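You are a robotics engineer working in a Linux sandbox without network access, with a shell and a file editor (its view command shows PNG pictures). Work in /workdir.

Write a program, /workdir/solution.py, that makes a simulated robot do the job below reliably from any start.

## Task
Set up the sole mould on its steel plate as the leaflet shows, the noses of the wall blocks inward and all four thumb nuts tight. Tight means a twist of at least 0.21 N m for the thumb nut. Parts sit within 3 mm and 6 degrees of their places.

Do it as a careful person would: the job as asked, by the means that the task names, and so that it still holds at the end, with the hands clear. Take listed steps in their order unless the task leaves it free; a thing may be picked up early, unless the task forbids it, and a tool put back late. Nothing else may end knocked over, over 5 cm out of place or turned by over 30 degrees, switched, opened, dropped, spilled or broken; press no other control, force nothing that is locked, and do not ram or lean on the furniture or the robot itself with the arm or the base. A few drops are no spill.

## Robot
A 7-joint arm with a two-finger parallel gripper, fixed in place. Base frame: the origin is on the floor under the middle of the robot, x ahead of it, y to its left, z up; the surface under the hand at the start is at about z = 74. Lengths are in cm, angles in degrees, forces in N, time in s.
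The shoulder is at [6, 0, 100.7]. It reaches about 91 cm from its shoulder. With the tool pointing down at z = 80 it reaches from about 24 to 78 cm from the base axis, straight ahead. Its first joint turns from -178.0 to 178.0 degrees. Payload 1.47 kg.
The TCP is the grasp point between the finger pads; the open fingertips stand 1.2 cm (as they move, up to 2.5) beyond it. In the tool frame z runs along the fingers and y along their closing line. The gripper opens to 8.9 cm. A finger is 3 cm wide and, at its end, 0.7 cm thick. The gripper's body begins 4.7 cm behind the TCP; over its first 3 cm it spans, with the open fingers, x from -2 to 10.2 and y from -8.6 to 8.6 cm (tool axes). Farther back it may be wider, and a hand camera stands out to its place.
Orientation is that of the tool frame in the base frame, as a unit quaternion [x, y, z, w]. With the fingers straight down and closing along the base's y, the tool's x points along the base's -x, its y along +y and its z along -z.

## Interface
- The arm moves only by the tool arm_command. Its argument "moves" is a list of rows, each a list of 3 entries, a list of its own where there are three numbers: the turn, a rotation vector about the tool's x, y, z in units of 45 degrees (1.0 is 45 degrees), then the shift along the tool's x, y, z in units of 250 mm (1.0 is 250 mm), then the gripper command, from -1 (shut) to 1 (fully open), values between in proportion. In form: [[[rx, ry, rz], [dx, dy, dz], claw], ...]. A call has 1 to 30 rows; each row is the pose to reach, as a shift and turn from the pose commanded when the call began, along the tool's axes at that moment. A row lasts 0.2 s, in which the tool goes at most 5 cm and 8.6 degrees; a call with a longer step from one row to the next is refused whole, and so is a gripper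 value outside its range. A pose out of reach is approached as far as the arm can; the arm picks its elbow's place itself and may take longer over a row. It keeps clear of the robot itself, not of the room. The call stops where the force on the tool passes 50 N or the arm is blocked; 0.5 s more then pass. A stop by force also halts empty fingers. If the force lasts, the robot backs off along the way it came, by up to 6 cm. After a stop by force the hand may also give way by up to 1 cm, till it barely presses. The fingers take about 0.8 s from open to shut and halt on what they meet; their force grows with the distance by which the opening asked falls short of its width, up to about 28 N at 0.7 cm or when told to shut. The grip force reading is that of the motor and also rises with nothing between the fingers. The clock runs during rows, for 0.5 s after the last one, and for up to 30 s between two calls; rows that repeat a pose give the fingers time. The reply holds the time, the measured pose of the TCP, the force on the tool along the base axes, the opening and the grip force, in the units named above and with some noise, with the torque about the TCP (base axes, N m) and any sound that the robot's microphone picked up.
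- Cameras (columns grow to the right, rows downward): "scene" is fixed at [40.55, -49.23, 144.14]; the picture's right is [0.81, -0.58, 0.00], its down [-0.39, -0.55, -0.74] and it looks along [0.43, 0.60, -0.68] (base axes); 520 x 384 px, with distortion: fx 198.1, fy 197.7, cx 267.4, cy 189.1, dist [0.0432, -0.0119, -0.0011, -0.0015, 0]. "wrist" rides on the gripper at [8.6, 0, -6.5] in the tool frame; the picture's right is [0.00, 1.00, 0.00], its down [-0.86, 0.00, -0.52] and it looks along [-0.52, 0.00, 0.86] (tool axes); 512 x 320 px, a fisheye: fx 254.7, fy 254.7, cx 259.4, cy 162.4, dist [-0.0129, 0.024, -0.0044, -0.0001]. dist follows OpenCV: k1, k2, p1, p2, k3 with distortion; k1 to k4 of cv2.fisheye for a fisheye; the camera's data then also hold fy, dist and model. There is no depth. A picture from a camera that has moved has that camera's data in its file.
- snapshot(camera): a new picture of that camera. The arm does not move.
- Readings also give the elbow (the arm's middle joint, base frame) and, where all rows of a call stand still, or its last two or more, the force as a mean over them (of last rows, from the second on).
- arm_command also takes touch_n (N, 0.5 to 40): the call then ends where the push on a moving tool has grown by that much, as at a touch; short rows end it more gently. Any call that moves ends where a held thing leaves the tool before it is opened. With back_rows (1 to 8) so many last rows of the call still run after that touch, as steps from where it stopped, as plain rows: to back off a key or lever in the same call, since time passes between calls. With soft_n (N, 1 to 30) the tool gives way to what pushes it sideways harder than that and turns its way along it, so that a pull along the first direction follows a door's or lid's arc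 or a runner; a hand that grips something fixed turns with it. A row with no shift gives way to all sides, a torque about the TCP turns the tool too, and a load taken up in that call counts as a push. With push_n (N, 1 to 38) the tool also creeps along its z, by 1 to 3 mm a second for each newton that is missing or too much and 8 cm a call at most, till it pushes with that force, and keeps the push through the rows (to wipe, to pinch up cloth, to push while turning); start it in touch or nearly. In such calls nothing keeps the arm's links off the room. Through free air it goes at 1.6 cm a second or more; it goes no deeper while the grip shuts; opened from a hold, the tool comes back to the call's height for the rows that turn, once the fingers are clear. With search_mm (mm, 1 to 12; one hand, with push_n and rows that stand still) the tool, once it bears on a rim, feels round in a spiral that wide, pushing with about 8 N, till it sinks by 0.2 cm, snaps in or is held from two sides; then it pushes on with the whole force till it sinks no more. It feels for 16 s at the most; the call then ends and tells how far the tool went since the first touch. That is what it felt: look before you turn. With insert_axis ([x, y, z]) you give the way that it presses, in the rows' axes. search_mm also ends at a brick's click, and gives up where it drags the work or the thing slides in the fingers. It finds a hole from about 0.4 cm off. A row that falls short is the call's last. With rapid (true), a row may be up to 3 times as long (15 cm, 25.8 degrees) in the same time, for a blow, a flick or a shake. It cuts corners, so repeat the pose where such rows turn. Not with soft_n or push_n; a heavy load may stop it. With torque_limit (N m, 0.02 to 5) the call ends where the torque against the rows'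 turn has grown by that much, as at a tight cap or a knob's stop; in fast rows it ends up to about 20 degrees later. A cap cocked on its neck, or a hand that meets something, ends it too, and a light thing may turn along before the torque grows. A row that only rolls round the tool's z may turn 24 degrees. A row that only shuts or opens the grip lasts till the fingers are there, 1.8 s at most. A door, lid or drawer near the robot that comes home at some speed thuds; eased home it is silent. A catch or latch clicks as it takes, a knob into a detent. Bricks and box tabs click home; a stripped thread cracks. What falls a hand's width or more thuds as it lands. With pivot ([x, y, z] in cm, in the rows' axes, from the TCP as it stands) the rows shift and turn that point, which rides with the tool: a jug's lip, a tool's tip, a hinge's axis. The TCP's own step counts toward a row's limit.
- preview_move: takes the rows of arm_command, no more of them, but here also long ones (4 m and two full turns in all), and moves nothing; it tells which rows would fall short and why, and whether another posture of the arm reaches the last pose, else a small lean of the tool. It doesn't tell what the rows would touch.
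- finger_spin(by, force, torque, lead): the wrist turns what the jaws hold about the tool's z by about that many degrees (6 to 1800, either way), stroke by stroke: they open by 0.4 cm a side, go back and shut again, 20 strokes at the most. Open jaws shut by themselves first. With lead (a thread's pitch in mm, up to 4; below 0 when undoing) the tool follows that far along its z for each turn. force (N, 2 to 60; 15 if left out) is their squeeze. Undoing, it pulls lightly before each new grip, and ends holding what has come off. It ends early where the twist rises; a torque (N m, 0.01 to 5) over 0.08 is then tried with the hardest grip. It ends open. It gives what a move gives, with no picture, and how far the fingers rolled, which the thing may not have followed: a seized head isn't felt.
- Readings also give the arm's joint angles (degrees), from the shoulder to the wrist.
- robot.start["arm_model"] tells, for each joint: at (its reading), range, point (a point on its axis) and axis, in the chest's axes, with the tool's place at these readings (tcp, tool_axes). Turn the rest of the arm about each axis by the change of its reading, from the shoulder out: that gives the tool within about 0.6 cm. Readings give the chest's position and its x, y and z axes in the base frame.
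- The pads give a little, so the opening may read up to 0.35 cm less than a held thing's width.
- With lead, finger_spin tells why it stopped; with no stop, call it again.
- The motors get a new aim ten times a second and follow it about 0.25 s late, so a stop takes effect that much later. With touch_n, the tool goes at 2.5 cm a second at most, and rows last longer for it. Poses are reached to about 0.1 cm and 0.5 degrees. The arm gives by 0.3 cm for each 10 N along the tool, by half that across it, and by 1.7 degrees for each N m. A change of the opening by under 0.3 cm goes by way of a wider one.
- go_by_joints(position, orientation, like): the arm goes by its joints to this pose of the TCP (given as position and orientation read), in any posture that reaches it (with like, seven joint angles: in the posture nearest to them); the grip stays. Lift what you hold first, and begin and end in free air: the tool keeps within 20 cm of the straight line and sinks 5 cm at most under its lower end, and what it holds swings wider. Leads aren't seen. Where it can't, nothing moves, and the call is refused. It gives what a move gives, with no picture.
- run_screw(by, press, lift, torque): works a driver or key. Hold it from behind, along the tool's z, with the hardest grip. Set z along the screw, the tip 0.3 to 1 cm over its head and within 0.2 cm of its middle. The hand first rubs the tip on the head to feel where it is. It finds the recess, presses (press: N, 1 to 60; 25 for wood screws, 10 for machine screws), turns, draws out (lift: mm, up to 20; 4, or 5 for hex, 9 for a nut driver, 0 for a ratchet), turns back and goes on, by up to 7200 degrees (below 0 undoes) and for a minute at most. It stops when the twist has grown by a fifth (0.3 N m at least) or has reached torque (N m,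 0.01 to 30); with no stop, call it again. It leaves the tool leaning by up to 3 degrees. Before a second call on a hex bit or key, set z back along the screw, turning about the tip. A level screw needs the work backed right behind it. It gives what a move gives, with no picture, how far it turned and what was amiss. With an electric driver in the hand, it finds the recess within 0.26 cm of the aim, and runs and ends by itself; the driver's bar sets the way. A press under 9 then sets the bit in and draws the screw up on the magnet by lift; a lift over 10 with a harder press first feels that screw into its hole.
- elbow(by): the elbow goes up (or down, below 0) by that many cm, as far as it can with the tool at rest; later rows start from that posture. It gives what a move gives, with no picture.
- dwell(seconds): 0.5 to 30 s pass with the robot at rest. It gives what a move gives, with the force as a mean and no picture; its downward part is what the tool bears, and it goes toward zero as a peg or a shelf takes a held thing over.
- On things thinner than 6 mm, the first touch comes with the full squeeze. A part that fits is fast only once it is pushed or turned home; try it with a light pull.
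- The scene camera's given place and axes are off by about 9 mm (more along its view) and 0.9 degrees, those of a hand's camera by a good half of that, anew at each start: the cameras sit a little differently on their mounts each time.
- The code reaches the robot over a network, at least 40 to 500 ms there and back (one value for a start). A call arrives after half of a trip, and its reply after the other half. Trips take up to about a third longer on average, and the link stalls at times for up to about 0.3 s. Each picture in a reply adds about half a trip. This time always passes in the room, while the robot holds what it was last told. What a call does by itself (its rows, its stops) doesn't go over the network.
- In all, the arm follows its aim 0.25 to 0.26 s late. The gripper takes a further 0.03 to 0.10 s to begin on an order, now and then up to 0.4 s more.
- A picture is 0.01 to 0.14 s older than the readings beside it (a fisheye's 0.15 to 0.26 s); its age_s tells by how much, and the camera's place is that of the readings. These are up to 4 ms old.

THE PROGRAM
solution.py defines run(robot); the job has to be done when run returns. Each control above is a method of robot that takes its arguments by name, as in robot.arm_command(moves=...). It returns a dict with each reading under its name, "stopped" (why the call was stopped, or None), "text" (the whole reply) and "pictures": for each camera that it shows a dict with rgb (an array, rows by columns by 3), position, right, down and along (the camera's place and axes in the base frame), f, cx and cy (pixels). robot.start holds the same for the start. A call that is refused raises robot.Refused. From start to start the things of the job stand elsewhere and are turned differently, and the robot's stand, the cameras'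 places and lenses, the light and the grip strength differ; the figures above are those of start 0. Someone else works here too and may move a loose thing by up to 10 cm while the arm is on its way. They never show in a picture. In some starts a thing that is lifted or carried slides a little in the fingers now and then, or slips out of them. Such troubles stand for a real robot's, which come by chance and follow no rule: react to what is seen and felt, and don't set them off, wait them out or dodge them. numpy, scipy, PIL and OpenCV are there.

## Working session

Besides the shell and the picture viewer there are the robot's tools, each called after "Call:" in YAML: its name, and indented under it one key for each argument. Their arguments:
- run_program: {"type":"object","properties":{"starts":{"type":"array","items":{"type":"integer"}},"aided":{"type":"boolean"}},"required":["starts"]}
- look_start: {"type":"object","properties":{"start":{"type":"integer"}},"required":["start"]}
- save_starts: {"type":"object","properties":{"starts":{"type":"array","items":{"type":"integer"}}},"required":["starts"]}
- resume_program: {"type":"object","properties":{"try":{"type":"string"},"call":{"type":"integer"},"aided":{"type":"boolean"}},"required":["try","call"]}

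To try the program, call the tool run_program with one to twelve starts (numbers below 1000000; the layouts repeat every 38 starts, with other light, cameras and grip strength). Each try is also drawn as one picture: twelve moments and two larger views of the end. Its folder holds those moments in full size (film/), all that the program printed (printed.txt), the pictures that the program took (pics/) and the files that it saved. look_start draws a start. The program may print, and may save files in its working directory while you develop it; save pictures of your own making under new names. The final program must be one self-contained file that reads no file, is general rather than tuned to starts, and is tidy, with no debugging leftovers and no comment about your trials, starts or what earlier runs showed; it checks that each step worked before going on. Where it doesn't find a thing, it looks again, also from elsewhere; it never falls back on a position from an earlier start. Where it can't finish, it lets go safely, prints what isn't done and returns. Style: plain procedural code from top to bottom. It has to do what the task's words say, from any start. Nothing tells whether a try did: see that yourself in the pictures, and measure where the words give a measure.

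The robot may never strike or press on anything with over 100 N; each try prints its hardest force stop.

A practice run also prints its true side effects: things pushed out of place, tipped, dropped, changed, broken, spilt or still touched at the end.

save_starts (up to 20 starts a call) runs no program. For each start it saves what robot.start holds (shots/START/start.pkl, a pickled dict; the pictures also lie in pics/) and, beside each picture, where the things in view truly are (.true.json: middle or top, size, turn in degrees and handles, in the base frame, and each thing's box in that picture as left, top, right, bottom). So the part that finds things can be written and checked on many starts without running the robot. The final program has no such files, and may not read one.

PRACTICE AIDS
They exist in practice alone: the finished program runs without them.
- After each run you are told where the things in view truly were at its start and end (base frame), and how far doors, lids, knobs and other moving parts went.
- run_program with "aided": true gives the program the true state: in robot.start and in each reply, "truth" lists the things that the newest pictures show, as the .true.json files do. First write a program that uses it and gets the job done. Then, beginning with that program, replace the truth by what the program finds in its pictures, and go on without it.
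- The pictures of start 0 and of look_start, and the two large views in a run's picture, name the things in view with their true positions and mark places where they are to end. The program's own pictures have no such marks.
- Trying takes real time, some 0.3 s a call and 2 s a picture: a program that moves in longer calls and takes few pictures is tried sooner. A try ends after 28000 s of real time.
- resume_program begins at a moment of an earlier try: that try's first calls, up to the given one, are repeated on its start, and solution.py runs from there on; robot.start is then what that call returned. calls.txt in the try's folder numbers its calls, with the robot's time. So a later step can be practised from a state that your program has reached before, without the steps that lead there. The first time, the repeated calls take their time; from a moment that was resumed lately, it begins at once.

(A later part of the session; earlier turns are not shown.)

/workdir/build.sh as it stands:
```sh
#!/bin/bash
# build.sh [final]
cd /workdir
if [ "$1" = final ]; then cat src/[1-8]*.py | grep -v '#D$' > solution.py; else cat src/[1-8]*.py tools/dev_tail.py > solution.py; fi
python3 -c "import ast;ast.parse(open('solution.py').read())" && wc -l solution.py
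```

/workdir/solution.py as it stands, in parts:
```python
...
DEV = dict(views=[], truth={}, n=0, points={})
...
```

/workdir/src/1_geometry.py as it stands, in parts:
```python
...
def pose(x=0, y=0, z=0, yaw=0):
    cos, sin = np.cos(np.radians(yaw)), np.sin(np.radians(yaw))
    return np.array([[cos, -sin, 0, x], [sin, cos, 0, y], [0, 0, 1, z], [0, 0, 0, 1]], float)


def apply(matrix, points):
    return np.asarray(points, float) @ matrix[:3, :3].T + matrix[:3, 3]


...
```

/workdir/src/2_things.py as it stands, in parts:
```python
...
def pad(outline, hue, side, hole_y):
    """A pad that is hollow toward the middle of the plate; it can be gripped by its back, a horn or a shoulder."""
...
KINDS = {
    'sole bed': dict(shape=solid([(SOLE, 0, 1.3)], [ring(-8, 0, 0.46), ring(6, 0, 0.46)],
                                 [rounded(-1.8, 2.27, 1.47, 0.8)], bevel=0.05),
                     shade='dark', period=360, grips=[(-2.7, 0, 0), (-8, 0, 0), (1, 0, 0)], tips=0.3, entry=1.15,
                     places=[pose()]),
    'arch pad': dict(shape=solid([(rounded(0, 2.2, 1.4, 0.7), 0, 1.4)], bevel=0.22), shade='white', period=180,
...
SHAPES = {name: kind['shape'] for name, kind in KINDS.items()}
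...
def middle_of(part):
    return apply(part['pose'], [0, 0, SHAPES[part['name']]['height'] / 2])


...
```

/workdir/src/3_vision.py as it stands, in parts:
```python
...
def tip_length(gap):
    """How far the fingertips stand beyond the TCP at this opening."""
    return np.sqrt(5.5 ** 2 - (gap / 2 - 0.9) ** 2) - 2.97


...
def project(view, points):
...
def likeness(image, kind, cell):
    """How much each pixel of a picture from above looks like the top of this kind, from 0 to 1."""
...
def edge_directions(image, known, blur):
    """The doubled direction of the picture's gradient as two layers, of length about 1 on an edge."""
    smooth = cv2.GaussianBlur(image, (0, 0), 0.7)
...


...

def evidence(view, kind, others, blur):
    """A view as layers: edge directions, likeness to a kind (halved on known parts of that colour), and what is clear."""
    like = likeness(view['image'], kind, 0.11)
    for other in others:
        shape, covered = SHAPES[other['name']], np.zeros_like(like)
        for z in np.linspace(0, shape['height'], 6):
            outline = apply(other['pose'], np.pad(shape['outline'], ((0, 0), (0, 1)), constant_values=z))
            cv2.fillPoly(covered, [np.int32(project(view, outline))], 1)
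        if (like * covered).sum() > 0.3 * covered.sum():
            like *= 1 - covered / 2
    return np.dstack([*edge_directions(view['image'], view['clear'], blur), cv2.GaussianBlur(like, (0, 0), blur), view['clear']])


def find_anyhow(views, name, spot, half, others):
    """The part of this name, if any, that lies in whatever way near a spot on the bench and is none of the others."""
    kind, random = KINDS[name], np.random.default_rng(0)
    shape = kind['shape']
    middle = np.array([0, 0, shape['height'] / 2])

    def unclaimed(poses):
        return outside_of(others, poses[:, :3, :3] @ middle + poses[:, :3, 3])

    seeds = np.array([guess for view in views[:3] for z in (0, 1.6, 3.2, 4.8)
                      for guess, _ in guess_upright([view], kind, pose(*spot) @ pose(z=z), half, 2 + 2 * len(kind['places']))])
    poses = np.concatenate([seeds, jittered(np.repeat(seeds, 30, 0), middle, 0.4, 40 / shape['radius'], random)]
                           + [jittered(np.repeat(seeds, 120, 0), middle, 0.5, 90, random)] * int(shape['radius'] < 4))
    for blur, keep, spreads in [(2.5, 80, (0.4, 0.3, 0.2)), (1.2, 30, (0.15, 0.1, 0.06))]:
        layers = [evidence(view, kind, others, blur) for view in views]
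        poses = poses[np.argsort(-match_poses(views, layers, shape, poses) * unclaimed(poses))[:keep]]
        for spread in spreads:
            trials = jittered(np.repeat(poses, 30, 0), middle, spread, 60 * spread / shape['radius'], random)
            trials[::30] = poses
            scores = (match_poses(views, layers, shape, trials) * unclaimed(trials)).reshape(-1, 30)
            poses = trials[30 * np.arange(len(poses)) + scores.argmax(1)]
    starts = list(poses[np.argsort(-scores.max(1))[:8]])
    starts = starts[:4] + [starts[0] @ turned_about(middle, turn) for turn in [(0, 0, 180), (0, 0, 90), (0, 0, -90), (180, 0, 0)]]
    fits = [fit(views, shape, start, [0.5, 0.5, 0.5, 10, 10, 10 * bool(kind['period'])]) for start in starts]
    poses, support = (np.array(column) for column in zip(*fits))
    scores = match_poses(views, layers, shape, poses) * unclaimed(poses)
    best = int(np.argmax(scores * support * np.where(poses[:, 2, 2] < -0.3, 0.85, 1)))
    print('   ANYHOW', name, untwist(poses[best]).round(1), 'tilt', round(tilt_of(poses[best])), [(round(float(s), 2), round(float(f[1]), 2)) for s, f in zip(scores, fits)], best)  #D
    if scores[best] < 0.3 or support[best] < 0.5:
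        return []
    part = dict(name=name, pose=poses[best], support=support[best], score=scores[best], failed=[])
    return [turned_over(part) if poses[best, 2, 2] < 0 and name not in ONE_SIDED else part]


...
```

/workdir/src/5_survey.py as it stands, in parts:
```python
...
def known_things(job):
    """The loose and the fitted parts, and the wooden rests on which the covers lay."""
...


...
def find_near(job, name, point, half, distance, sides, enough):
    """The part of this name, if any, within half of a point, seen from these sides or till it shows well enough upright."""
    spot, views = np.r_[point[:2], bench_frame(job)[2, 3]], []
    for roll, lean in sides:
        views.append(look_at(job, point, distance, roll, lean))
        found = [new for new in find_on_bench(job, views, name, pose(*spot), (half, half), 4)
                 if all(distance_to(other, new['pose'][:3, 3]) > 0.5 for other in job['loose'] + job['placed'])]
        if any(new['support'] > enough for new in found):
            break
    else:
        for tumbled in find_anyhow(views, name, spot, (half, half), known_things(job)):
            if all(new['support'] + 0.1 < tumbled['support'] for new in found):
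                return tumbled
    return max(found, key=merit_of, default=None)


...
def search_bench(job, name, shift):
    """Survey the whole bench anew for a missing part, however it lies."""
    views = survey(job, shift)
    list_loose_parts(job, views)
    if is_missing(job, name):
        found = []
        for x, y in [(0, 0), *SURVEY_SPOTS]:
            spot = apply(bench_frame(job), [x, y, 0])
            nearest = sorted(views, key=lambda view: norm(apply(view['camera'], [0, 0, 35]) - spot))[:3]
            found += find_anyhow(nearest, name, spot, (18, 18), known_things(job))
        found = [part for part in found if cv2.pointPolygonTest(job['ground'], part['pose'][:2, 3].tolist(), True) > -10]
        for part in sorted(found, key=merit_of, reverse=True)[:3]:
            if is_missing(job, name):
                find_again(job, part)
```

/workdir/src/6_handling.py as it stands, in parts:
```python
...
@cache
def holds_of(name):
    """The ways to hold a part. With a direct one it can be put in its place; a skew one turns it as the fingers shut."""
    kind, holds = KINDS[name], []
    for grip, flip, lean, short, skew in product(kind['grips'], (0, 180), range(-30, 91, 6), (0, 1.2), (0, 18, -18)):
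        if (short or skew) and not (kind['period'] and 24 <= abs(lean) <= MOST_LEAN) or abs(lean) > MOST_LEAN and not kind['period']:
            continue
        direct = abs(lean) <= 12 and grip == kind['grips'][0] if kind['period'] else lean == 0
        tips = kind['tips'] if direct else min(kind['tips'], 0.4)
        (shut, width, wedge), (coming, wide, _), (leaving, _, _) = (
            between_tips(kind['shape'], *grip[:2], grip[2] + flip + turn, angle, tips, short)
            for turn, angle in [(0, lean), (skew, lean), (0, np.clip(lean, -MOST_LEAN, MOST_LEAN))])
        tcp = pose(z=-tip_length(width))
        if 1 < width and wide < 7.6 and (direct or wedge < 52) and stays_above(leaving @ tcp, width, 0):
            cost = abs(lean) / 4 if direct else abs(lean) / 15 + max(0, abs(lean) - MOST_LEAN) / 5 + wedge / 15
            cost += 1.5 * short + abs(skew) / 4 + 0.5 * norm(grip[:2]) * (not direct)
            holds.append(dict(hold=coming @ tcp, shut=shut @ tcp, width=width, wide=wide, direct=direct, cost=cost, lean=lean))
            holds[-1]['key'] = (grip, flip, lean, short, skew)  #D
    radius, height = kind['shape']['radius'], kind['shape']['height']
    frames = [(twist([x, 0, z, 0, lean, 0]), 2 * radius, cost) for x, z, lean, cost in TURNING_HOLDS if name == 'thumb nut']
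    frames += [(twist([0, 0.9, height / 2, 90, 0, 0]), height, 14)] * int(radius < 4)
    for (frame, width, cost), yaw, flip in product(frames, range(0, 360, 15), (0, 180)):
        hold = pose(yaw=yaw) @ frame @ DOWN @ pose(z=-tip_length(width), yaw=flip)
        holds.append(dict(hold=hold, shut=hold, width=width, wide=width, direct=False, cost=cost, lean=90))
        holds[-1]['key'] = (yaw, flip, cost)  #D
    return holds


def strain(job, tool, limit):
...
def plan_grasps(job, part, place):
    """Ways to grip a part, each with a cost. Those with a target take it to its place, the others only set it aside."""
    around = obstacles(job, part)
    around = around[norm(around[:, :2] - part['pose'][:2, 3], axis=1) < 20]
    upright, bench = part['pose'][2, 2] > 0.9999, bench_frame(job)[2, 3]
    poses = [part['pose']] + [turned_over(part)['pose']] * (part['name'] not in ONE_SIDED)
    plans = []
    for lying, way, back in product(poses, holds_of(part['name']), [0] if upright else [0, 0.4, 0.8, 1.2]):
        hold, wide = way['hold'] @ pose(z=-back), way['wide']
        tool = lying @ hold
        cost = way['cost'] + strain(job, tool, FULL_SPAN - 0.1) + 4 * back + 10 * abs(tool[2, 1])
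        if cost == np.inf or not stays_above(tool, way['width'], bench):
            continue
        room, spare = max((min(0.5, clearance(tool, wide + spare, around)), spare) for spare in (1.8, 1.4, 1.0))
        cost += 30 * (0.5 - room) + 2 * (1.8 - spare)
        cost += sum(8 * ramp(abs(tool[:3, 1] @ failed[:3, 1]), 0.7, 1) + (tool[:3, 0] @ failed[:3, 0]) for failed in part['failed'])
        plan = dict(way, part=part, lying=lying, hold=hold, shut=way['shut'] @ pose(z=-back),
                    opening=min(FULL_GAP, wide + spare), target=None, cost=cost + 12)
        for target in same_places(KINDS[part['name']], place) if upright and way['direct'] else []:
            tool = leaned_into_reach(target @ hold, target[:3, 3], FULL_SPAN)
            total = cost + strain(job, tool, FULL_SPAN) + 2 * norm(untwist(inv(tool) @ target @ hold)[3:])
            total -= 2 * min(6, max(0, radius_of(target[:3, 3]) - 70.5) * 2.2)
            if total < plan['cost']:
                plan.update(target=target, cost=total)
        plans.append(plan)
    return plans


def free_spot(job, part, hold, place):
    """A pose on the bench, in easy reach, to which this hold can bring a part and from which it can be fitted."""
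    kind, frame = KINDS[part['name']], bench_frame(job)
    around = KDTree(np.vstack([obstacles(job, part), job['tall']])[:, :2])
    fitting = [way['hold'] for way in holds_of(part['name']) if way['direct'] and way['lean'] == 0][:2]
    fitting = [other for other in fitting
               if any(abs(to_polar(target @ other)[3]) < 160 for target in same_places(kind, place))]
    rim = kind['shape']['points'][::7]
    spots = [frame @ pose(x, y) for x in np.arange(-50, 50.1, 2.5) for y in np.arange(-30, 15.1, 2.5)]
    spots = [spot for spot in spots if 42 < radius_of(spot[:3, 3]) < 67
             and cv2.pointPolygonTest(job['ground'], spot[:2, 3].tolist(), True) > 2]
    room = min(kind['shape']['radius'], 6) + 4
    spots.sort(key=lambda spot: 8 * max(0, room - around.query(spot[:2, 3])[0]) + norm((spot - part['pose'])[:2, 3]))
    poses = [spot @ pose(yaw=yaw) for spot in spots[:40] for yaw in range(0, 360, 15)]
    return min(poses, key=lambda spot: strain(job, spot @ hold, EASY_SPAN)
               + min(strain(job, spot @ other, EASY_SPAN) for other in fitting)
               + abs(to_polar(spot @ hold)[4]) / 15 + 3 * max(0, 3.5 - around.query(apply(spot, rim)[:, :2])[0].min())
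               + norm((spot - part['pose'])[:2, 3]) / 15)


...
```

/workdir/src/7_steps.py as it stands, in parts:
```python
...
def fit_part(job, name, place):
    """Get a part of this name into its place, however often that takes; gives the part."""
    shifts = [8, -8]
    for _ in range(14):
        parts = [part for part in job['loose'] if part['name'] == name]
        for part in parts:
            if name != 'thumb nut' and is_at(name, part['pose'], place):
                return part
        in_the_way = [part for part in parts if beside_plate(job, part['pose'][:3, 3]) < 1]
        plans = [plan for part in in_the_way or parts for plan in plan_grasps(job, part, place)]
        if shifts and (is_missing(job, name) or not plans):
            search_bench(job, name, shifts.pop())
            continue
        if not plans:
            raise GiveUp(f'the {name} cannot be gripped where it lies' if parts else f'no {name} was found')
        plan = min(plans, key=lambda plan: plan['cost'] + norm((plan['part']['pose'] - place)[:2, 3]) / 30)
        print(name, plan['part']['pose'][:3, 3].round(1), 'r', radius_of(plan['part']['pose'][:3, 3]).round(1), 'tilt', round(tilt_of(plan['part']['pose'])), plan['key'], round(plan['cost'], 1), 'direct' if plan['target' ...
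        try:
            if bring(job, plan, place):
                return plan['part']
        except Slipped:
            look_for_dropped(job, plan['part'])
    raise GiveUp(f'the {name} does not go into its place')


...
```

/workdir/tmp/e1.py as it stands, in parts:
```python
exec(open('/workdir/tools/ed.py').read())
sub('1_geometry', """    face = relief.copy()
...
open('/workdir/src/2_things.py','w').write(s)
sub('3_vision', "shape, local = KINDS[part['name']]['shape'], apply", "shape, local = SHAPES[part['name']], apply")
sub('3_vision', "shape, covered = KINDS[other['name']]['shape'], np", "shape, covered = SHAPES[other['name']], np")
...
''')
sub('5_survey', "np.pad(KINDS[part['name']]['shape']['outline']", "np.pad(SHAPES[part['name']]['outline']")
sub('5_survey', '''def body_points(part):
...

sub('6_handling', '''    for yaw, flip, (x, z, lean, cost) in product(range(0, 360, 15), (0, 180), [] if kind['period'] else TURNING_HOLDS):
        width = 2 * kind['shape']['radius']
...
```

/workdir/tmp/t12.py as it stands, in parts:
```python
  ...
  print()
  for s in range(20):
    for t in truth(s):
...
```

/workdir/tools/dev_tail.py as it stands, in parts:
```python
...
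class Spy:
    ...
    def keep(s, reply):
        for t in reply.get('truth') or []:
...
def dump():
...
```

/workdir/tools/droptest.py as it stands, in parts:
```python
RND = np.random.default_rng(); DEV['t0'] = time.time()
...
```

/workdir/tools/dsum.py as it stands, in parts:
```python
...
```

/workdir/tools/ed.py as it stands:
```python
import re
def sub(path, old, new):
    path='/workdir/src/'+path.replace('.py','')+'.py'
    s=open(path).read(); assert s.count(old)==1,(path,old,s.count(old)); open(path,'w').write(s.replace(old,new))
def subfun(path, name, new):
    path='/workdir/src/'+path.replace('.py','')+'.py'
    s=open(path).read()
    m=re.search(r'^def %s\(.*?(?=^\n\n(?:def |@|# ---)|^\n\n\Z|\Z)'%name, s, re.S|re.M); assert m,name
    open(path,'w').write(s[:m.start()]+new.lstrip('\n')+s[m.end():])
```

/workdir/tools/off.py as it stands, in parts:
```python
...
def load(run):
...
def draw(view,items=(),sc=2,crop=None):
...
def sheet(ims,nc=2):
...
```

View /workdir/tmp/a.png

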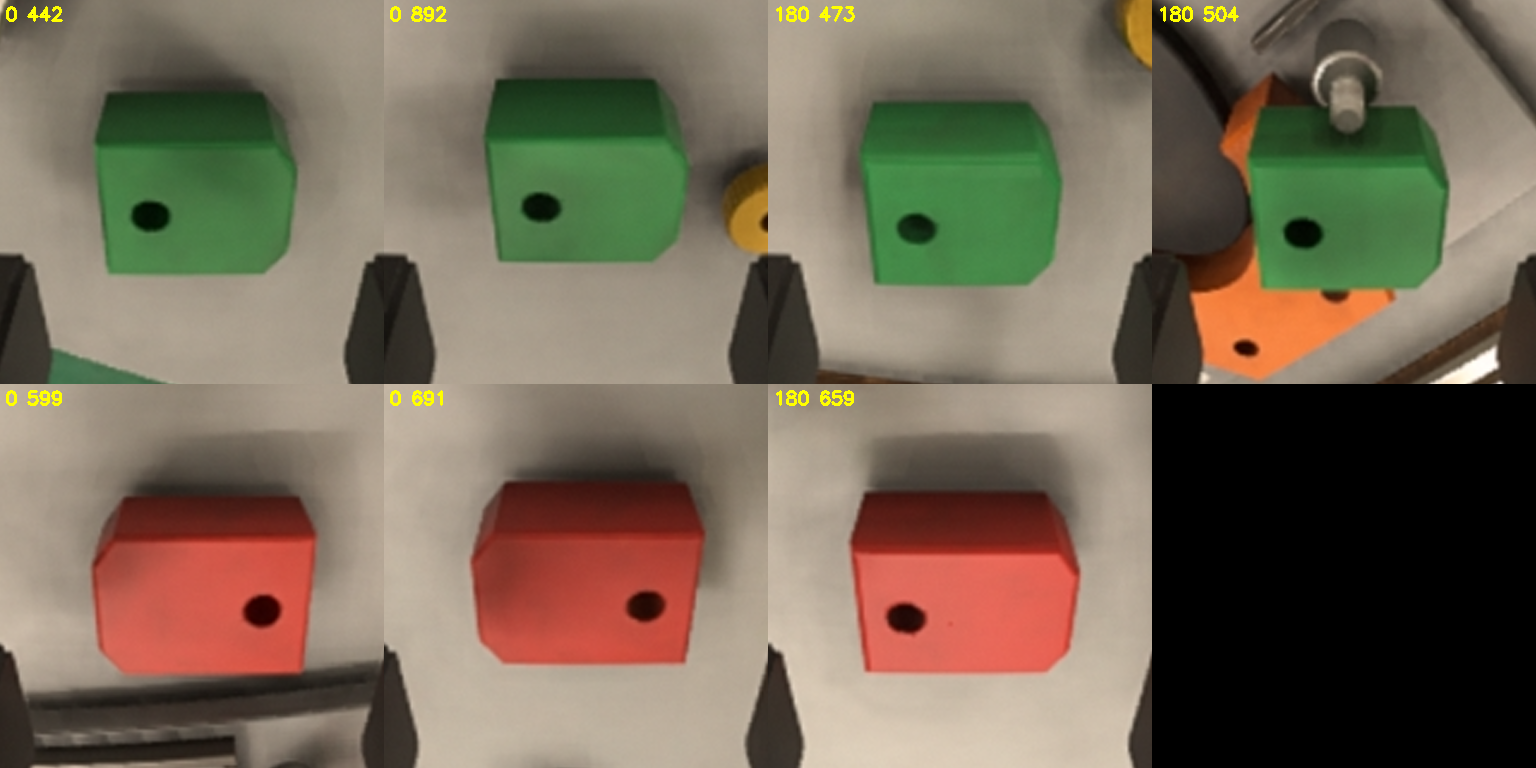

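```bash
cd /workdir && cat > tmp/e2.py <<'E'
exec(open('/workdir/tools/ed.py').read())
subfun('3_vision','evidence','''def evidence(view, kind, others, tall, blur):
    """A view as layers: edge directions, likeness to a kind (halved on known things of its colour), and what is clear."""
    like = likeness(view['image'], kind, 0.11)
    covered = np.zeros_like(like)
    for pixel in project(view, tall).astype(int).tolist():
        cv2.circle(covered, pixel, 7, 1, -1)
    like *= 1 - covered / 2
    for other in others:
        shape, covered = SHAPES[other['name']], np.zeros_like(like)
        for z in np.linspace(0, shape['height'], 6):
            outline = apply(other['pose'], np.pad(shape['outline'], ((0, 0), (0, 1)), constant_values=z))
            cv2.fillPoly(covered, [np.int32(project(view, outline))], 1)
        if (like * covered).sum() > 0.3 * covered.sum():
            like *= 1 - covered / 2
    edges = edge_directions(view['image'], view['clear'], blur)
    return np.dstack([*edges, cv2.GaussianBlur(like, (0, 0), blur), view['clear']])
''')
sub('3_vision','def find_anyhow(views, name, spot, half, others):','def find_anyhow(views, name, spot, half, others, tall):')
sub('3_vision','evidence(view, kind, others, blur) for','evidence(view, kind, others, tall, blur) for')
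sub('3_vision','scores * support * np.where(poses[:, 2, 2] < -0.3, 0.85, 1)','scores * support')
sub('5_survey','(half, half), known_things(job))',"(half, half), known_things(job), job['tall'])")
sub('5_survey','(18, 18), known_things(job))',"(18, 18), known_things(job), job['tall'])")
sub('6_handling','''@cache
def holds_of''','''def spare_depth(shape, shut, width):
    """How far the fingers could be drawn back from a hold and still grip the part's full width."""
    local = apply(inv(shut), shape['points'])
    touched = [(np.abs(local[:, 0]) < 1.5) & (np.abs(local[:, 1] - side * width / 2) < 0.15) for side in (1, -1)]
    return tip_length(width) - 0.3 - max(local[points, 2].min(initial=9) for points in touched)


@cache
def holds_of''')
sub('6_handling','''        holds[-1]['key'] = (yaw, flip, cost)  #D
    return holds
''','''        holds[-1]['key'] = (yaw, flip, cost)  #D
    return [dict(way, back=back) for way in holds for back in (0, 0.3, 0.6, 0.9, 1.3)
            if back == 0 or back < spare_depth(kind['shape'], way['shut'], way['width'])]
''')
sub('6_handling','''    for lying, way, back in product(poses, holds_of(part['name']), [0] if upright else [0, 0.4, 0.8, 1.2]):
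        hold, wide = way['hold'] @ pose(z=-back), way['wide']
''','''    for lying, way in product(poses, [way for way in holds_of(part['name']) if way['back'] == 0 or not upright]):
        back, wide = way['back'], way['wide']
        hold = way['hold'] @ pose(z=-back)
''')
sub('6_handling',"if way['direct'] and way['lean'] == 0][:2]","if way['direct'] and way['lean'] == way['back'] == 0][:2]")
sub('7_steps','range(14)','range(20)')
E
python3 tmp/e2.py && ./build.sh && cat > tmp/t32.py <<'E'
exec(open('/workdir/tools/off.py').read())
def true_offset(*a): return ''
from collections import Counter
for name in KINDS:
    t=time.time(); h=holds_of(name); print(name,len(h),Counter(w['back'] for w in h),round(time.time()-t,1))
print({(w['key'][-1] if len(w['key'])==3 else w['key'][2],len(w['key'])):w['back'] for w in holds_of('thumb nut')})
D,V=load('020_start39')
job=D['points'][max(n for n in D['points'] if n<=337)]
others=[p for p in known_things(job)]
for ns,spot,half in (((342,344,346),None,16),):
    vs=[v for v in V if 338<v['n']<=347][:3]; print([v['n'] for v in vs])
    spot=apply(job['plate'],[8,4,-1.4])
    t=time.time(); r=find_anyhow(vs,'thumb nut',spot,(half,half),others,job['tall']); print(time.time()-t, r and middle_of(r[0]))
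E
python3 tmp/t32.py
```

```text
1474 solution.py
sole bed 812 Counter({0: 282, 0.3: 230, 0.6: 213, 0.9: 58, 1.3: 29}) 0.6
arch pad 528 Counter({0: 252, 0.3: 158, 0.6: 68, 0.9: 30, 1.3: 20}) 0.4
heel pad 1368 Counter({0: 350, 0.3: 324, 0.6: 300, 0.9: 226, 1.3: 168}) 0.9
toe pad 1362 Counter({0: 360, 0.3: 330, 0.6: 288, 0.9: 218, 1.3: 166}) 0.7
red wall block 1240 Counter({0: 252, 0.3: 252, 0.6: 252, 0.9: 242, 1.3: 242}) 0.4
blue wall block 1240 Counter({0: 252, 0.3: 252, 0.6: 252, 0.9: 242, 1.3: 242}) 0.4
green wall block 1240 Counter({0: 252, 0.3: 252, 0.6: 252, 0.9: 242, 1.3: 242}) 0.3
slotted cover 588 Counter({0: 306, 0.3: 192, 0.6: 36, 0.9: 30, 1.3: 24}) 0.3
thumb nut 1404 Counter({0: 552, 0.3: 504, 0.6: 252, 0.9: 48, 1.3: 48}) 0.4
{(-30, 5): 0.3, (-24, 5): 0.3, (-18, 5): 0.3, (-12, 5): 0.3, (-6, 5): 0.6, (0, 5): 0.6, (6, 5): 0.6, (12, 5): 0.3, (18, 5): 0.3, (24, 5): 0.3, (30, 5): 0.3, (36, 5): 0.3, (42, 5): 0.6, (4, 3): 0.3, (7, 3): 0.6, (9, 3): 0, (14, 3): 1.3}
[342, 344, 346]
   ANYHOW thumb nut [  63.2   36.1   76.9   18.7  -81.5 -157.3] tilt 56 [(0.49, 0.61), (0.53, 0.61), (0.48, 0.59), (0.5, 0.61), (0.52, 0.62), (0.49, 0.6), (0.49, 0.61), (0.49, 0.48)] 1
5.713510036468506 [63.08960657 36.73744746 77.2879262 ]
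```

```bash
cd /workdir && cat >> tools/droptest.py <<'E'
def turn_number():
    for k in range(99):
        try: os.mkdir(f'/tmp/turn_{TAG}_{k}'); return k
        except FileExistsError: pass
        except Exception: return int(RND.integers(5))
E
./build.sh && cat tools/droptest.py >> solution.py && cat >> solution.py <<'E'
TAG = 'a'
_run2 = _run
def _run(robot):
    k = turn_number() % 5; print('MODE', k)
    DEV.update([dict(first=12, names=['thumb nut']), dict(first=0, drops=2, names=['sole bed', 'arch pad', 'arch pad', 'heel pad', 'toe pad']), dict(first=12, names=['thumb nut']),
                dict(first=10, names=['slotted cover']), dict(first=12, names=['thumb nut'])][k], limit=2900)
    _run2(robot)
E
```

```text
1474 solution.py
```

Call:
run_program:
  starts: [44,47,52,53,55]
  aided: true

```text
start 44: the program ran to its end; ended at 2640 s after 1312 calls; force stops 0; side effects: none; picture: runs/021_start44/film.png
truly, at the start (base frame, cm): mould plate middle [48.3, 41.2, 77.1], turned -52.0 degrees; sole bed middle [39.7, 20.3, 74.6], turned 137.0 degrees; arch pad middle [19.0, 36.8, 74.7], turned 26.0 degrees; heel pad middle [14.8, 69.0, 75.4], turned -140.0 degrees; toe pad middle [78.9, 18.8, 75.4], turned 51.0 degrees; red wall block middle [86.0, 5.3, 75.4], turned 146.0 degrees; blue wall block middle [66.7, -2.9, 75.4], turned -55.0 degrees; green wall block middle [58.8, 1.9, 75.4], turned -27.0 degrees; slotted cover middle [66.4, 23.4, 75.4], turned 58.0 degrees; red wall block middle [20.6, 48.3, 75.4], turned 37.0 degrees; blue wall block middle [-0.1, 55.9, 75.4], turned 29.0 degrees; green wall block middle [11.5, 49.8, 75.4], turned -126.0 degrees; slotted cover middle [31.8, 59.1, 75.4], turned 38.0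 degrees; thumb nut middle [11.4, 38.6, 74.7], turned 165.0 degrees; thumb nut middle [26.7, 37.9, 74.7], turned -136.0 degrees; thumb nut middle [68.0, 13.6, 74.7], turned -104.0 degrees
truly, at the end (base frame, cm): mould plate middle [48.3, 41.2, 77.1], turned -52.0 degrees; sole bed middle [48.3, 41.2, 76.0], turned -52.0 degrees; arch pad middle [47.1, 42.6, 76.6], turned 128.0 degrees; heel pad middle [41.0, 50.5, 76.8], turned -52.0 degrees; toe pad middle [55.5, 31.9, 76.8], turned -52.0 degrees; red wall block middle [40.6, 41.0, 76.8], turned 128.0 degrees; blue wall block middle [53.0, 44.9, 76.8], turned -53.0 degrees; green wall block middle [56.2, 41.5, 76.8], turned -53.0 degrees; slotted cover middle [53.8, 45.5, 78.6], turned 128.0 degrees; red wall block middle [50.2, 48.6, 76.8], turned -53.0 degrees; blue wall block middle [43.4, 37.5, 76.8], turned 128.0 degrees; green wall block middle [46.0, 33.5, 76.8], turned 128.0 degrees; slotted cover middle [42.7, 36.9, 78.6], turned 127.0 degrees; thumb nut middle [11.4, 38.6, 74.7], turned 165.0 degrees; thumb nut middle [50.6, 37.3, 77.4], turned 135.0 degrees; thumb nut middle [68.0, 13.6, 74.7], turned -104.0 degrees
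end
real 3197 s, cpu 872 s, 1312 calls

start 47: the program ran to its end; ended at 1405 s after 590 calls; force stops 0; side effects: none; picture: runs/021_start47/film.png
truly, at the start (base frame, cm): mould plate middle [50.0, -8.4, 77.1], turned 90.0 degrees; sole bed middle [30.8, -8.0, 74.6], turned -99.0 degrees; arch pad middle [31.8, 24.2, 74.7], turned 115.0 degrees; heel pad middle [59.4, 32.1, 75.4], turned -11.0 degrees; toe pad middle [59.1, -51.7, 75.4], turned 73.0 degrees; red wall block middle [40.6, -49.9, 75.4], turned 94.0 degrees; blue wall block middle [38.3, -32.8, 75.4], turned 143.0 degrees; green wall block middle [32.7, -42.3, 75.4], turned 59.0 degrees; slotted cover middle [55.9, -30.9, 75.4], turned -9.0 degrees; red wall block middle [38.4, 15.1, 75.4], turned -107.0 degrees; blue wall block middle [46.4, 34.9, 75.4], turned -162.0 degrees; green wall block middle [36.8, 40.8, 75.4], turned 151.0 degrees; slotted cover middle [56.1, 14.6, 75.4], turned 12.0 degrees; thumb nut middle [40.3, 21.6, 74.7], turned -128.0 degrees; thumb nut middle [58.1, 21.8, 74.7], turned -12.0 degrees; thumb nut middle [31.1, -26.2, 74.7], turned 12.0 degrees
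truly, at the end (base frame, cm): mould plate middle [50.0, -8.4, 77.1], turned 90.0 degrees; sole bed middle [50.0, -8.4, 76.0], turned 90.0 degrees; arch pad middle [50.1, -10.3, 76.6], turned -89.0 degrees; heel pad middle [50.0, -20.1, 76.8], turned 90.0 degrees; toe pad middle [49.9, 3.4, 76.8], turned 91.0 degrees; red wall block middle [56.1, -12.9, 76.8], turned -89.0 degrees; blue wall block middle [43.9, -8.5, 76.8], turned 89.0 degrees; green wall block middle [43.5, -3.8, 76.8], turned 90.0 degrees; slotted cover middle [62.2, -8.4, 77.9], turned 32.0 degrees; red wall block middle [43.9, -13.1, 76.8], turned 90.0 degrees; blue wall block middle [56.0, -8.3, 76.8], turned -92.0 degrees; green wall block middle [56.4, -3.7, 76.8], turned -91.0 degrees; slotted cover middle [55.1, -2.2, 78.6], turned -78.0 degrees; thumb nut middle [40.4, 21.6, 74.7], turned -128.0 degrees; thumb nut middle [58.1, 21.8, 74.7], turned -12.0 degrees; thumb nut middle [31.1, -26.2, 74.7], turned 12.0 degrees
end
real 2910 s, cpu 1251 s, 590 calls

start 52: the program ran to its end; ended at 2598 s after 1175 calls; force stops 0; side effects: none; picture: runs/021_start52/film.png
truly, at the start (base frame, cm): mould plate middle [55.2, 9.7, 77.1], turned -98.0 degrees; sole bed middle [35.3, 11.0, 74.6], turned 95.0 degrees; arch pad middle [38.6, 29.9, 74.7], turned 2.0 degrees; heel pad middle [60.0, 44.7, 75.4], turned 140.0 degrees; toe pad middle [75.1, -18.4, 75.4], turned -38.0 degrees; red wall block middle [53.5, -44.0, 75.4], turned 135.0 degrees; blue wall block middle [63.4, -41.5, 75.4], turned 171.0 degrees; green wall block middle [39.1, -17.0, 75.4], turned -91.0 degrees; slotted cover middle [53.8, -18.1, 75.4], turned -16.0 degrees; red wall block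 middle [49.0, 49.2, 75.4], turned -144.0 degrees; blue wall block middle [41.5, 61.4, 75.4], turned -43.0 degrees; green wall block middle [33.8, 49.1, 75.4], turned 31.0 degrees; slotted cover middle [53.0, 32.2, 75.4], turned 3.0 degrees; thumb nut middle [42.2, 42.8, 74.7], turned -128.0 degrees; thumb nut middle [37.6, 36.2, 74.7], turned -147.0 degrees; thumb nut middle [36.5, -5.1, 74.7], turned -49.0 degrees
truly, at the end (base frame, cm): mould plate middle [55.2, 9.7, 77.1], turned -98.0 degrees; sole bed middle [55.2, 9.7, 76.0], turned -98.0 degrees; arch pad middle [55.5, 11.6, 76.6], turned 81.0 degrees; heel pad middle [56.7, 21.3, 76.8], turned -98.0 degrees; toe pad middle [53.5, -1.9, 76.8], turned -97.0 degrees; red wall block middle [49.6, 15.2, 76.8], turned 82.0 degrees; blue wall block middle [61.1, 8.9, 76.8], turned -98.0 degrees; green wall block middle [48.1, 6.0, 76.8], turned 81.0 degrees; slotted cover middle [48.3, 10.7, 78.6], turned 82.0 degrees; red wall block middle [61.9, 13.5, 76.8], turned -98.0 degrees; blue wall block middle [49.0, 10.5, 76.8], turned 82.0 degrees; green wall block middle [61.0, 4.2, 76.8], turned -98.0 degrees; slotted cover middle [62.1, 8.8, 78.6], turned 83.0 degrees; thumb nut middle [52.9, 12.5, 77.5], turned -68.0 degrees; thumb nut middle [-7.6, 16.8, 5.3], turned -162.0 degrees; thumb nut middle [36.5, -5.1, 74.7], turned -49.0 degrees
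end
real 2908 s, cpu 636 s, 1175 calls

start 53: the program ran to its end; ended at 1836 s after 865 calls; force stops 0; side effects: none; picture: runs/021_start53/film.png
truly, at the start (base frame, cm): mould plate middle [48.1, 36.1, 77.1], turned 136.0 degrees; sole bed middle [35.6, 25.2, 74.6], turned 138.0 degrees; arch pad middle [27.6, 45.7, 74.7], turned -125.0 degrees; heel pad middle [26.2, 73.2, 75.4], turned 163.0 degrees; toe pad middle [78.6, 3.1, 75.4], turned -141.0 degrees; red wall block middle [52.2, 8.8, 75.4], turned 167.0 degrees; blue wall block middle [70.5, -5.9, 75.4], turned 171.0 degrees; green wall block middle [61.5, 4.1, 75.4], turned -45.0 degrees; slotted cover middle [62.3, 20.6, 75.4], turned 45.0 degrees; red wall block middle [6.6, 64.2, 75.4], turned 104.0 degrees; blue wall block middle [2.1, 55.3, 75.4], turned -53.0 degrees; green wall block middle [9.3, 49.8, 75.4], turned 46.0 degrees; slotted cover middle [21.8, 50.8, 75.4], turned 53.0 degrees; thumb nut middle [30.9, 61.9, 74.7], turned 101.0 degrees; thumb nut middle [16.7, 64.9, 74.7], turned -66.0 degrees; thumb nut middle [22.2, 27.4, 74.7], turned -138.0 degrees
truly, at the end (base frame, cm): mould plate middle [48.1, 36.1, 77.1], turned 136.0 degrees; sole bed middle [43.9, 29.0, 78.2], turned 176.0 degrees; arch pad middle [39.6, 53.8, 75.4], turned -136.0 degrees; heel pad middle [55.0, 28.7, 79.7], turned 130.0 degrees; toe pad middle [60.7, 31.6, 79.1], turned 89.0 degrees; red wall block middle [52.2, 8.8, 75.4], turned 167.0 degrees; green wall block middle [61.5, 4.1, 75.4], turned -45.0 degrees; slotted cover middle [62.3, 20.6, 75.4], turned 45.0 degrees; red wall block middle [6.6, 64.2, 75.4], turned 104.0 degrees; blue wall block middle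 [2.1, 55.3, 75.4], turned -53.0 degrees; green wall block middle [9.3, 49.8, 75.4], turned 46.0 degrees; slotted cover middle [21.8, 50.8, 75.4], turned 53.0 degrees; thumb nut middle [30.9, 61.9, 74.7], turned 101.0 degrees; thumb nut middle [16.7, 64.9, 74.7], turned -66.0 degrees; thumb nut middle [22.2, 27.4, 74.7], turned -138.0 degrees; thumb nut middle [67.8, 12.9, 74.7], turned -170.0 degrees
end
real 2910 s, cpu 1112 s, 865 calls

start 55: the program ran to its end; ended at 2718 s after 1357 calls; force stops 0; side effects: none; picture: runs/021_start55/film.png
truly, at the start (base frame, cm): mould plate middle [53.4, -16.8, 77.1], turned -95.0 degrees; sole bed middle [30.5, -25.2, 74.6], turned 95.0 degrees; arch pad middle [35.8, -4.7, 74.7], turned -118.0 degrees; heel pad middle [53.5, 29.2, 75.4], turned -27.0 degrees; toe pad middle [53.4, -63.5, 75.4], turned -92.0 degrees; red wall block middle [37.0, -67.1, 75.4], turned -101.0 degrees; blue wall block middle [28.6, -57.5, 75.4], turned -82.0 degrees; green wall block middle [40.1, -48.9, 75.4], turned -20.0 degrees; slotted cover middle [51.2, -40.3, 75.4], turned 1.0 degrees; red wall block middle [37.0, 19.4, 75.4], turned 59.0 degrees; blue wall block middle [72.0, 13.1, 75.4], turned -19.0 degrees; green wall block middle [29.1, 16.7, 75.4], turned -169.0 degrees; slotted cover middle [43.3, 5.8, 75.4], turned 3.0 degrees; thumb nut middle [46.4, 15.5, 74.7], turned 69.0 degrees; thumb nut middle [63.5, 9.0, 74.7], turned -67.0 degrees; thumb nut middle [34.1, -49.1, 74.7], turned -95.0 degrees
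truly, at the end (base frame, cm): mould plate middle [53.4, -16.8, 77.1], turned -95.0 degrees; sole bed middle [53.4, -16.8, 76.0], turned -95.0 degrees; arch pad middle [53.5, -15.0, 76.6], turned 86.0 degrees; heel pad middle [54.3, -5.0, 76.8], turned -94.0 degrees; toe pad middle [52.4, -28.5, 76.8], turned -94.0 degrees; red wall block middle [47.6, -11.6, 76.8], turned 85.0 degrees; blue wall block middle [59.4, -17.3, 76.8], turned -96.0 degrees; green wall block middle [59.5, -21.9, 76.8], turned -95.0 degrees; slotted cover middle [60.3, -17.4, 78.6], turned -95.0 degrees; red wall block middle [59.8, -12.7, 76.8], turned -95.0 degrees; blue wall block middle [47.3, -16.3, 76.8], turned 85.0 degrees; green wall block middle [46.5, -20.9, 76.8], turned 86.0 degrees; slotted cover middle [46.3, -16.3, 78.6], turned -95.0 degrees; thumb nut middle [55.6, 10.8, 74.7], turned -14.0 degrees; thumb nut middle [64.0, 10.0, 74.7], turned -63.0 degrees; thumb nut middle [37.4, -28.0, 74.7], turned -119.0 degrees
end
real 3175 s, cpu 768 s, 1357 calls
```

```bash
cd /workdir && grep MODE runs/021*/log.txt; python3 tools/dsum.py 021
```

```text
runs/021_start44/log.txt:MODE 0
runs/021_start47/log.txt:MODE 3
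runs/021_start52/log.txt:MODE 4
runs/021_start53/log.txt:MODE 1
runs/021_start55/log.txt:MODE 2
## 021_start44
 d0 SLIP [0|0.85 T0 e0.1] d0 [0|0.85 T0 e0.1] d0 SLIP [0|0.84 T0 e0.2] d0 SLIP [11|0.81 T11 e0.1] f13 set0 d0 d0 d0 f16 set0 d0 SLIP [0|0.79 T0 e0.1] d0 d0 f20 set0 d0 d0 d0 d0 d0 d0 d0 // d0 OK0
thu@485: [2|0.9] f12 set0 d0 OK0
thu@530: [41|0.74 T0 e2.3] f14 set0 d0 [179|0.86 T0 e7.1] f16 [178|0.84 T0 e10.4] f21 set132 [178|0.87 T0 e9.1] f16 set104 [90|0.8 T0 e9.0] f24 SLIP [91|0.83 T0 e8.6] f23 set44 [0|0.92 T0 e6.9] d0 OK0
thu@756: [0|0.84 T0 e3.0] d0 OK0 set0 // d0 OK1
thu@801: [88|0.85 T90 e0.1] f18 set18 [0|0.91 T0 e0.1] d0 OK1
thu@867: WOULD SEARCH thumb nut WOULD SEARCH thumb nut FAILED no thumb nut was found 875 // d0 OK
thu@888: [42|0.75] f17 set0 d0 OK
thu@939: [0|0.91 T0 e8.6] d0 OK0
thu@969: [3|0.89] f12 set0 d0 OK90 set0 // d0 OK90
thu@1037: [100|0.59] f33 set90 [90|0.76 T90 e0.1] f17 set26 [0|0.93 T0 e0.1] d0 OK0
thu@1140: [179|0.67 T180 e0.1] f19 set104 [89|0.71 T90 e0.1] f26 SLIP [89|0.75 T90 e0.2] f27 SLIP [0|0.83 T0 e0.1] d0 NOGRIP [0|0.85 T0 e0.1] d8 OK1
thu@1291: [179|0.8 T180 e0.2]
## 021_start47
 d0 d0 d9 d1 d0 d0 d0 d0 d0 d0 // d0 OK0
slo@300: [0|0.94 T0 e0.1] d1 OK0
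slo@324: [5|0.6 T45 e0.9] f12 WOULD SEARCH slotted cover WOULD SEARCH slotted cover FAILED no slotted cover was found 347 // d0 OK0
slo@361: [4|0.87 T4 e0.0] f12 set0 d0 OK0
slo@403: [5|0.89 T5 e0.1] f13 set0 d0 OK0
slo@448: [4|0.87 T4 e0.0] f12 set0 d0 OK0 set0 // d0 OK0
slo@511: [1|0.92 T0 e0.1] d2 OK0
slo@535: [18|0.92 T19 e0.1] f16 set0 d0 OK0
slo@579: WOULD SEARCH slotted cover WOULD SEARCH slotted cover FAILED no slotted cover was found 588
## 021_start52
 d0 d0 SLIP [25|0.96 T27 e0.1] f13 set0 d0 d2 d2 d0 d0 d0 d0 d0 d0 d0 d0 [0|0.78 T0 e0.0] d0 // d0 OK1
thu@406: [155|0.89 T156 e0.1] f17 set96 [92|0.79 T90 e0.0] f22 set44 [43|0.91 T42 e0.1] f17 set26 [0|0.91 T0 e0.0] d0 OK0
thu@545: [154|0.86 T156 e0.1] f30 NOGRIP [155|0.84 T157 e0.1] f46 SLIP [25|0.68 T157 e0.4] f34 NOGRIP [154|0.82 T156 e0.0] f42 NOGRIP [155|0.83 T157 e0.0] f49 NOGRIP [156|0.85 T157 e0.0] f50 NOGRIP [155|0.85 T157 e0.1] f53 SLIP [153|0.84 T156 e0.1] f39 NOGRIP [155|0.85 T157 e0.0] f49 NOGRIP [155|0.82 T157 e0.0] f48 NOGRIP [156|0.82 T157 e0.0] f51 NOGRIP [156|0.87 T158 e0.1] f56 NOGRIP [156|0.84 T157 e0.0] f58 NOGRIP [155|0.82 T157 e0.1] f56 NOGRIP [154|0.82 T157 e0.1] f57 NOGRIP [155|0.83 T157 e0.1] f65 NOGRIP [26|0.67 T157 e0.5] f66 NOGRIP [25|0.67 T157 e0.5] f68 NOGRIP [155|0.82 T157 e0.1] f68 NOGRIP [155|0.85 T158 e0.1] f74 NOGRIP [156|0.85 T158 e0.1] FAILED the thumb nut does not go into its place 1152 // d0 OK0
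thu@1165:
## 021_start53
 // d0 OK0
arc@56: [0|0.89 T0 e0.1] d0 OK0
arc@91: [1|0.88 T0 e0.0] d8 OK0 set0 // d0 OK1 SLIP [0|0.89 T180 e0.0] d0 OK180
arc@178: [40|0.84 T137 e0.0] f13 set0 d0 OK179 SLIP [0|0.77 T180 e0.1] d0 OK180 set0 // d0 OK180
arc@282: [0|0.91 T180 e0.1] d4 OK180
arc@314: [1|0.82 T180 e0.1] d1 OK179 set0 // d0 [0|0.74 T0 e0.1] d4 OK0
toe@390: WOULD SEARCH toe pad WOULD SEARCH toe pad FAILED no toe pad was found 400 // d0 OK179
arc@413: [0|0.86 T180 e0.1] f13 set0 d0 OK180
arc@463: [42|0.89 T135 e0.1] f14 set0 d0 OK180 set0 // d0 OK179
arc@531: [33|0.92 T145 e0.0] f14 SLIP [0|0.86 T180 e0.1] f12 set0 d0 OK179
arc@615: [1|0.84 T180 e0.0] d3 OK180 set0 // d0 OK179
arc@666: [0|0.82 T180 e0.1] d0 OK179
arc@698: [1|0.86 T0 e0.1] f12 set0 d0 OK0 set0 // d0 OK0
arc@772: WOULD SEARCH arch pad WOULD SEARCH arch pad FAILED no arch pad was found 792 // f16 set0 d0 OK0
hee@827: WOULD SEARCH heel pad WOULD SEARCH heel pad FAILED no heel pad was found 835 // d0 OK0
sol@848: WOULD SEARCH sole bed WOULD SEARCH sole bed FAILED no sole bed was found 863
## 021_start55
 d0 [0|0.92 T0 e0.1] d0 d0 d0 f16 set0 d0 d0 d2 d0 d9 d0 d0 d0 d0 // d0 OK1
thu@428: WOULD SEARCH thumb nut WOULD SEARCH thumb nut FAILED no thumb nut was found 449 // d0 OK1
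thu@466: [179|0.85 T180 e0.1] f24 set104 [90|0.86 T90 e0.1] f24 SLIP [91|0.79 T90 e0.1] f26 set90 [90|0.89 T90 e0.1] f16 set18 [0|0.94 T0 e0.1] d0 OK0
thu@651: [41|0.91 T42 e0.1] f17 set0 d0 OK0
thu@705: [0|0.93 T0 e0.1] d6 OK0 set0 // d0 OK1
thu@754: [88|0.89 T90 e0.1] f26 set18 [0|0.89 T0 e0.1] d0 OK1
thu@821: [2|0.94 T0 e0.1] f21 set0 d0 OK1
thu@874: [179|0.89 T180 e0.1] f16 set104 [91|0.81 T90 e0.2] f26 set90 [89|0.86 T90 e0.1] f18 set26 [0|0.88 T0 e0.1] d0 OK1 set0 // d0 OK90
thu@1037: [91|0.82] f31 set44 [0|0.93] d0 OK
thu@1107: [1|0.91] f17 set0 d0 OK
thu@1163: [4|0.77] f13 set0 d0 [180|0.87] f16 set103 [90|0.81] f26 set90 [90|0.86] f18 set18 [0|0.95] d0 OK set0
```

```bash
cd /workdir && grep -h "SLIPPED.*left the tool" runs/02[01]_*/log.txt | cut -c1-70 | tr '\n' ';' | sed 's/ stopped in row/ r/g; s/: the held[a-z ]*//g; s/   SLIPPED//g'; echo; cat > tmp/t33.py <<'E'
exec(open('/workdir/tools/off.py').read())
import re
cases=[('021_start44',867,'thumb nut'),('021_start47',324,'slotted cover'),('021_start47',579,'slotted cover'),('021_start53',390,'toe pad'),('021_start53',772,'arch pad'),('021_start53',827,'heel pad'),('021_start53',848,'sole bed'),('021_start55',428,'thumb nut'),('021_start52',545,'thumb nut')]
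ims=[];keep=[]
for run,n,name in cases:
    D=pickle.load(open(f'/workdir/runs/{run}/dev.pkl','rb'))
    vs=[v for v in D['views'] if v['n']>n][:6]
    job=D['points'][max(k for k in D['points'] if k<=n)]
    keep.append((run,n,name,vs,job))
    L=open(f'/workdir/runs/{run}/log.txt').read().split(f'INJECT {name} {n} ')[1].split('\n')
    print(run,n,name); print('\n'.join(l[:210] for l in L[1:16] if 'ANYHOW' in l or 'SLIPPED' in l))
    ims.append(draw(dict(lens=vs[0 if n!=545 else 4]['picture'],n=vs[0]['n']),sc=1))
pickle.dump(keep,open('/workdir/tmp/cases.pkl','wb'))
sheet(ims,3)
E
python3 tmp/t33.py
```

```text
 [-29.8   5.1   2.9] 543 r 3; [-22.5  -0.1   7.6] 462 r 4; [ 11.1 -19.6   5.3] 51 r 1; [  2.4 -18.3   6.2] 98 r 4; [ 2.7 -9.9  6.3] 125 r 14; [ 25.  -15.    6.2] 249 r 4; [ -2.9 -14.7   2.8] 691 r 3; [  7.6 -14.6   2.2] 1206 r 3; [  7.5 -15.    5.9] 1239 r 3; [-1.9  0.   2.5] 79 r 3; [-2.1 -3.   4.9] 605 r 3; [-2.9 -3.4  5.3] 760 r 3; [ 6.2 -1.4  6.5] 143 r 9; [20.1 14.8  5.3] 230 r 4; [20.3  0.9  6.5] 564 r 14; [-27.2   0.8   2.6] 539 r 3;
021_start44 867 thumb nut
   SLIPPED [-22.7  -8.7   7.5] 867 None
   ANYHOW thumb nut [ 42.7  52.7  78.4 -49.7  47.8  25.9] tilt 68 [(0.0, 0.5), (0.22, 0.31), (0.37, 0.45), (0.0, 0.47), (0.0, 0.5), (0.0, 0.5), (0.0, 0.5), (0.13, 0.23)] 2
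021_start47 324 slotted cover
   SLIPPED [-4.5 -1.4 12. ] 324 None
   ANYHOW slotted cover [ 51.7 -10.5  78.2  -5.1  -9.6 120.7] tilt 9 [(0.42, 0.49), (0.42, 0.52), (0.42, 0.49), (0.42, 0.49), (0.38, 0.5), (0.04, 0.18), (0.01, 0.19), (0.3, 0.48)] 1
   ANYHOW slotted cover [ 51.7 -10.5  78.4  -2.8  -4.9 121. ] tilt 5 [(0.38, 0.6), (0.38, 0.6), (0.38, 0.6), (0.38, 0.6), (0.34, 0.6), (0.02, 0.21), (0.02, 0.21), (0.26, 0.56)] 3
021_start47 579 slotted cover
   SLIPPED [ 1.3 -8.9 10.9] 579 None
   ANYHOW slotted cover [ 63.9 -10.9  74.6  15.8  11.4  50.5] tilt 19 [(0.35, 0.29), (0.32, 0.28), (0.32, 0.3), (0.33, 0.29), (0.32, 0.29), (0.03, 0.17), (0.03, 0.17), (0.27, 0.3)] 0
021_start53 390 toe pad
   SLIPPED [-5.9 -9.9  7.9] 390 None
   ANYHOW toe pad [ 60.3  32.2  77.4  29.2 -19.8  90.8] tilt 32 [(0.42, 0.27), (0.35, 0.31), (0.39, 0.37), (0.33, 0.33), (0.13, 0.2), (0.13, 0.22), (0.14, 0.21), (0.34, 0.28)] 2
021_start53 772 arch pad
   SLIPPED [ 11.2 -10.9   7.4] 772 None
   ANYHOW arch pad [  39.2   54.2   75.3  -39.9  102.8 -101.2] tilt 89 [(0.35, 0.6), (0.36, 0.52), (0.36, 0.51), (0.37, 0.59), (0.33, 0.63), (0.16, 0.31), (0.23, 0.34), (0.34, 0.65)] 7
   ANYHOW arch pad [  40.2   53.1   75.7   47.8 -119.5  -85. ] tilt 71 [(0.4, 0.45), (0.38, 0.37), (0.38, 0.39), (0.35, 0.47), (0.32, 0.45), (0.25, 0.33), (0.23, 0.31), (0.37, 0.47)] 0
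021_start53 827 heel pad
   SLIPPED [-6.5 -4.4  8.7] 827 None
   ANYHOW heel pad [ 55.6  29.   78.1  -9.5 -32.6 119.7] tilt 28 [(0.26, 0.27), (0.27, 0.21), (0.25, 0.23), (0.25, 0.25), (0.12, 0.14), (0.14, 0.15), (0.12, 0.19), (0.22, 0.26)] 0
021_start53 848 sole bed
   SLIPPED [-12.3   9.4  12.5] 848 None
   ANYHOW sole bed [ 43.7  28.9  78.8   2.6 160.6  18. ] tilt 22 [(0.58, 0.76), (0.58, 0.76), (0.47, 0.52), (0.34, 0.25), (0.26, 0.21), (0.04, 0.06), (0.05, 0.06), (0.68, 0.9)] 7
   ANYHOW sole bed [ 43.8  28.5  77.3  13.5 168.2   5.1] tilt 12 [(0.35, 0.35), (0.42, 0.41), (0.35, 0.34), (0.37, 0.29), (0.28, 0.2), (0.04, 0.05), (0.04, 0.06), (0.46, 0.4)] 7
021_start55 428 thumb nut
   SLIPPED [ 33.  -12.9   4.2] 428 None
   ANYHOW thumb nut [  25.6  -31.8   78.2   59.8  -11.9 -121. ] tilt 49 [(0.55, 0.43), (0.4, 0.71), (0.54, 0.43), (0.51, 0.5), (0.54, 0.43), (0.55, 0.43), (0.55, 0.43), (0.05, 0.46)] 1
   ANYHOW thumb nut [ 18.7 -36.1  79.4 -82.6  99.  -45.1] tilt 57 [(0.16, 0.12), (0.11, 0.13), (0.11, 0.12), (0.09, 0.22), (0.16, 0.13), (0.16, 0.12), (0.16, 0.12), (0.01, 0.15)] 4
021_start52 545 thumb nut
   SLIPPED [ 1.1 -1.9  7.1] 545 None
   ANYHOW thumb nut [  52.9   12.5   78.3 -153.    75.9  -36.1] tilt 24 [(0.64, 0.67), (0.62, 0.69), (0.62, 0.71), (0.64, 0.7), (0.59, 0.68), (0.61, 0.67), (0.59, 0.68), (0.55, 0.88)] 7
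   ANYHOW thumb nut [ 52.9  12.5  78.3  53.  145.2   3.5] tilt 26 [(0.59, 0.66), (0.6, 0.65), (0.58, 0.85), (0.59, 0.86), (0.55, 0.68), (0.58, 0.66), (0.56, 0.66), (0.46, 0.53)] 3
```

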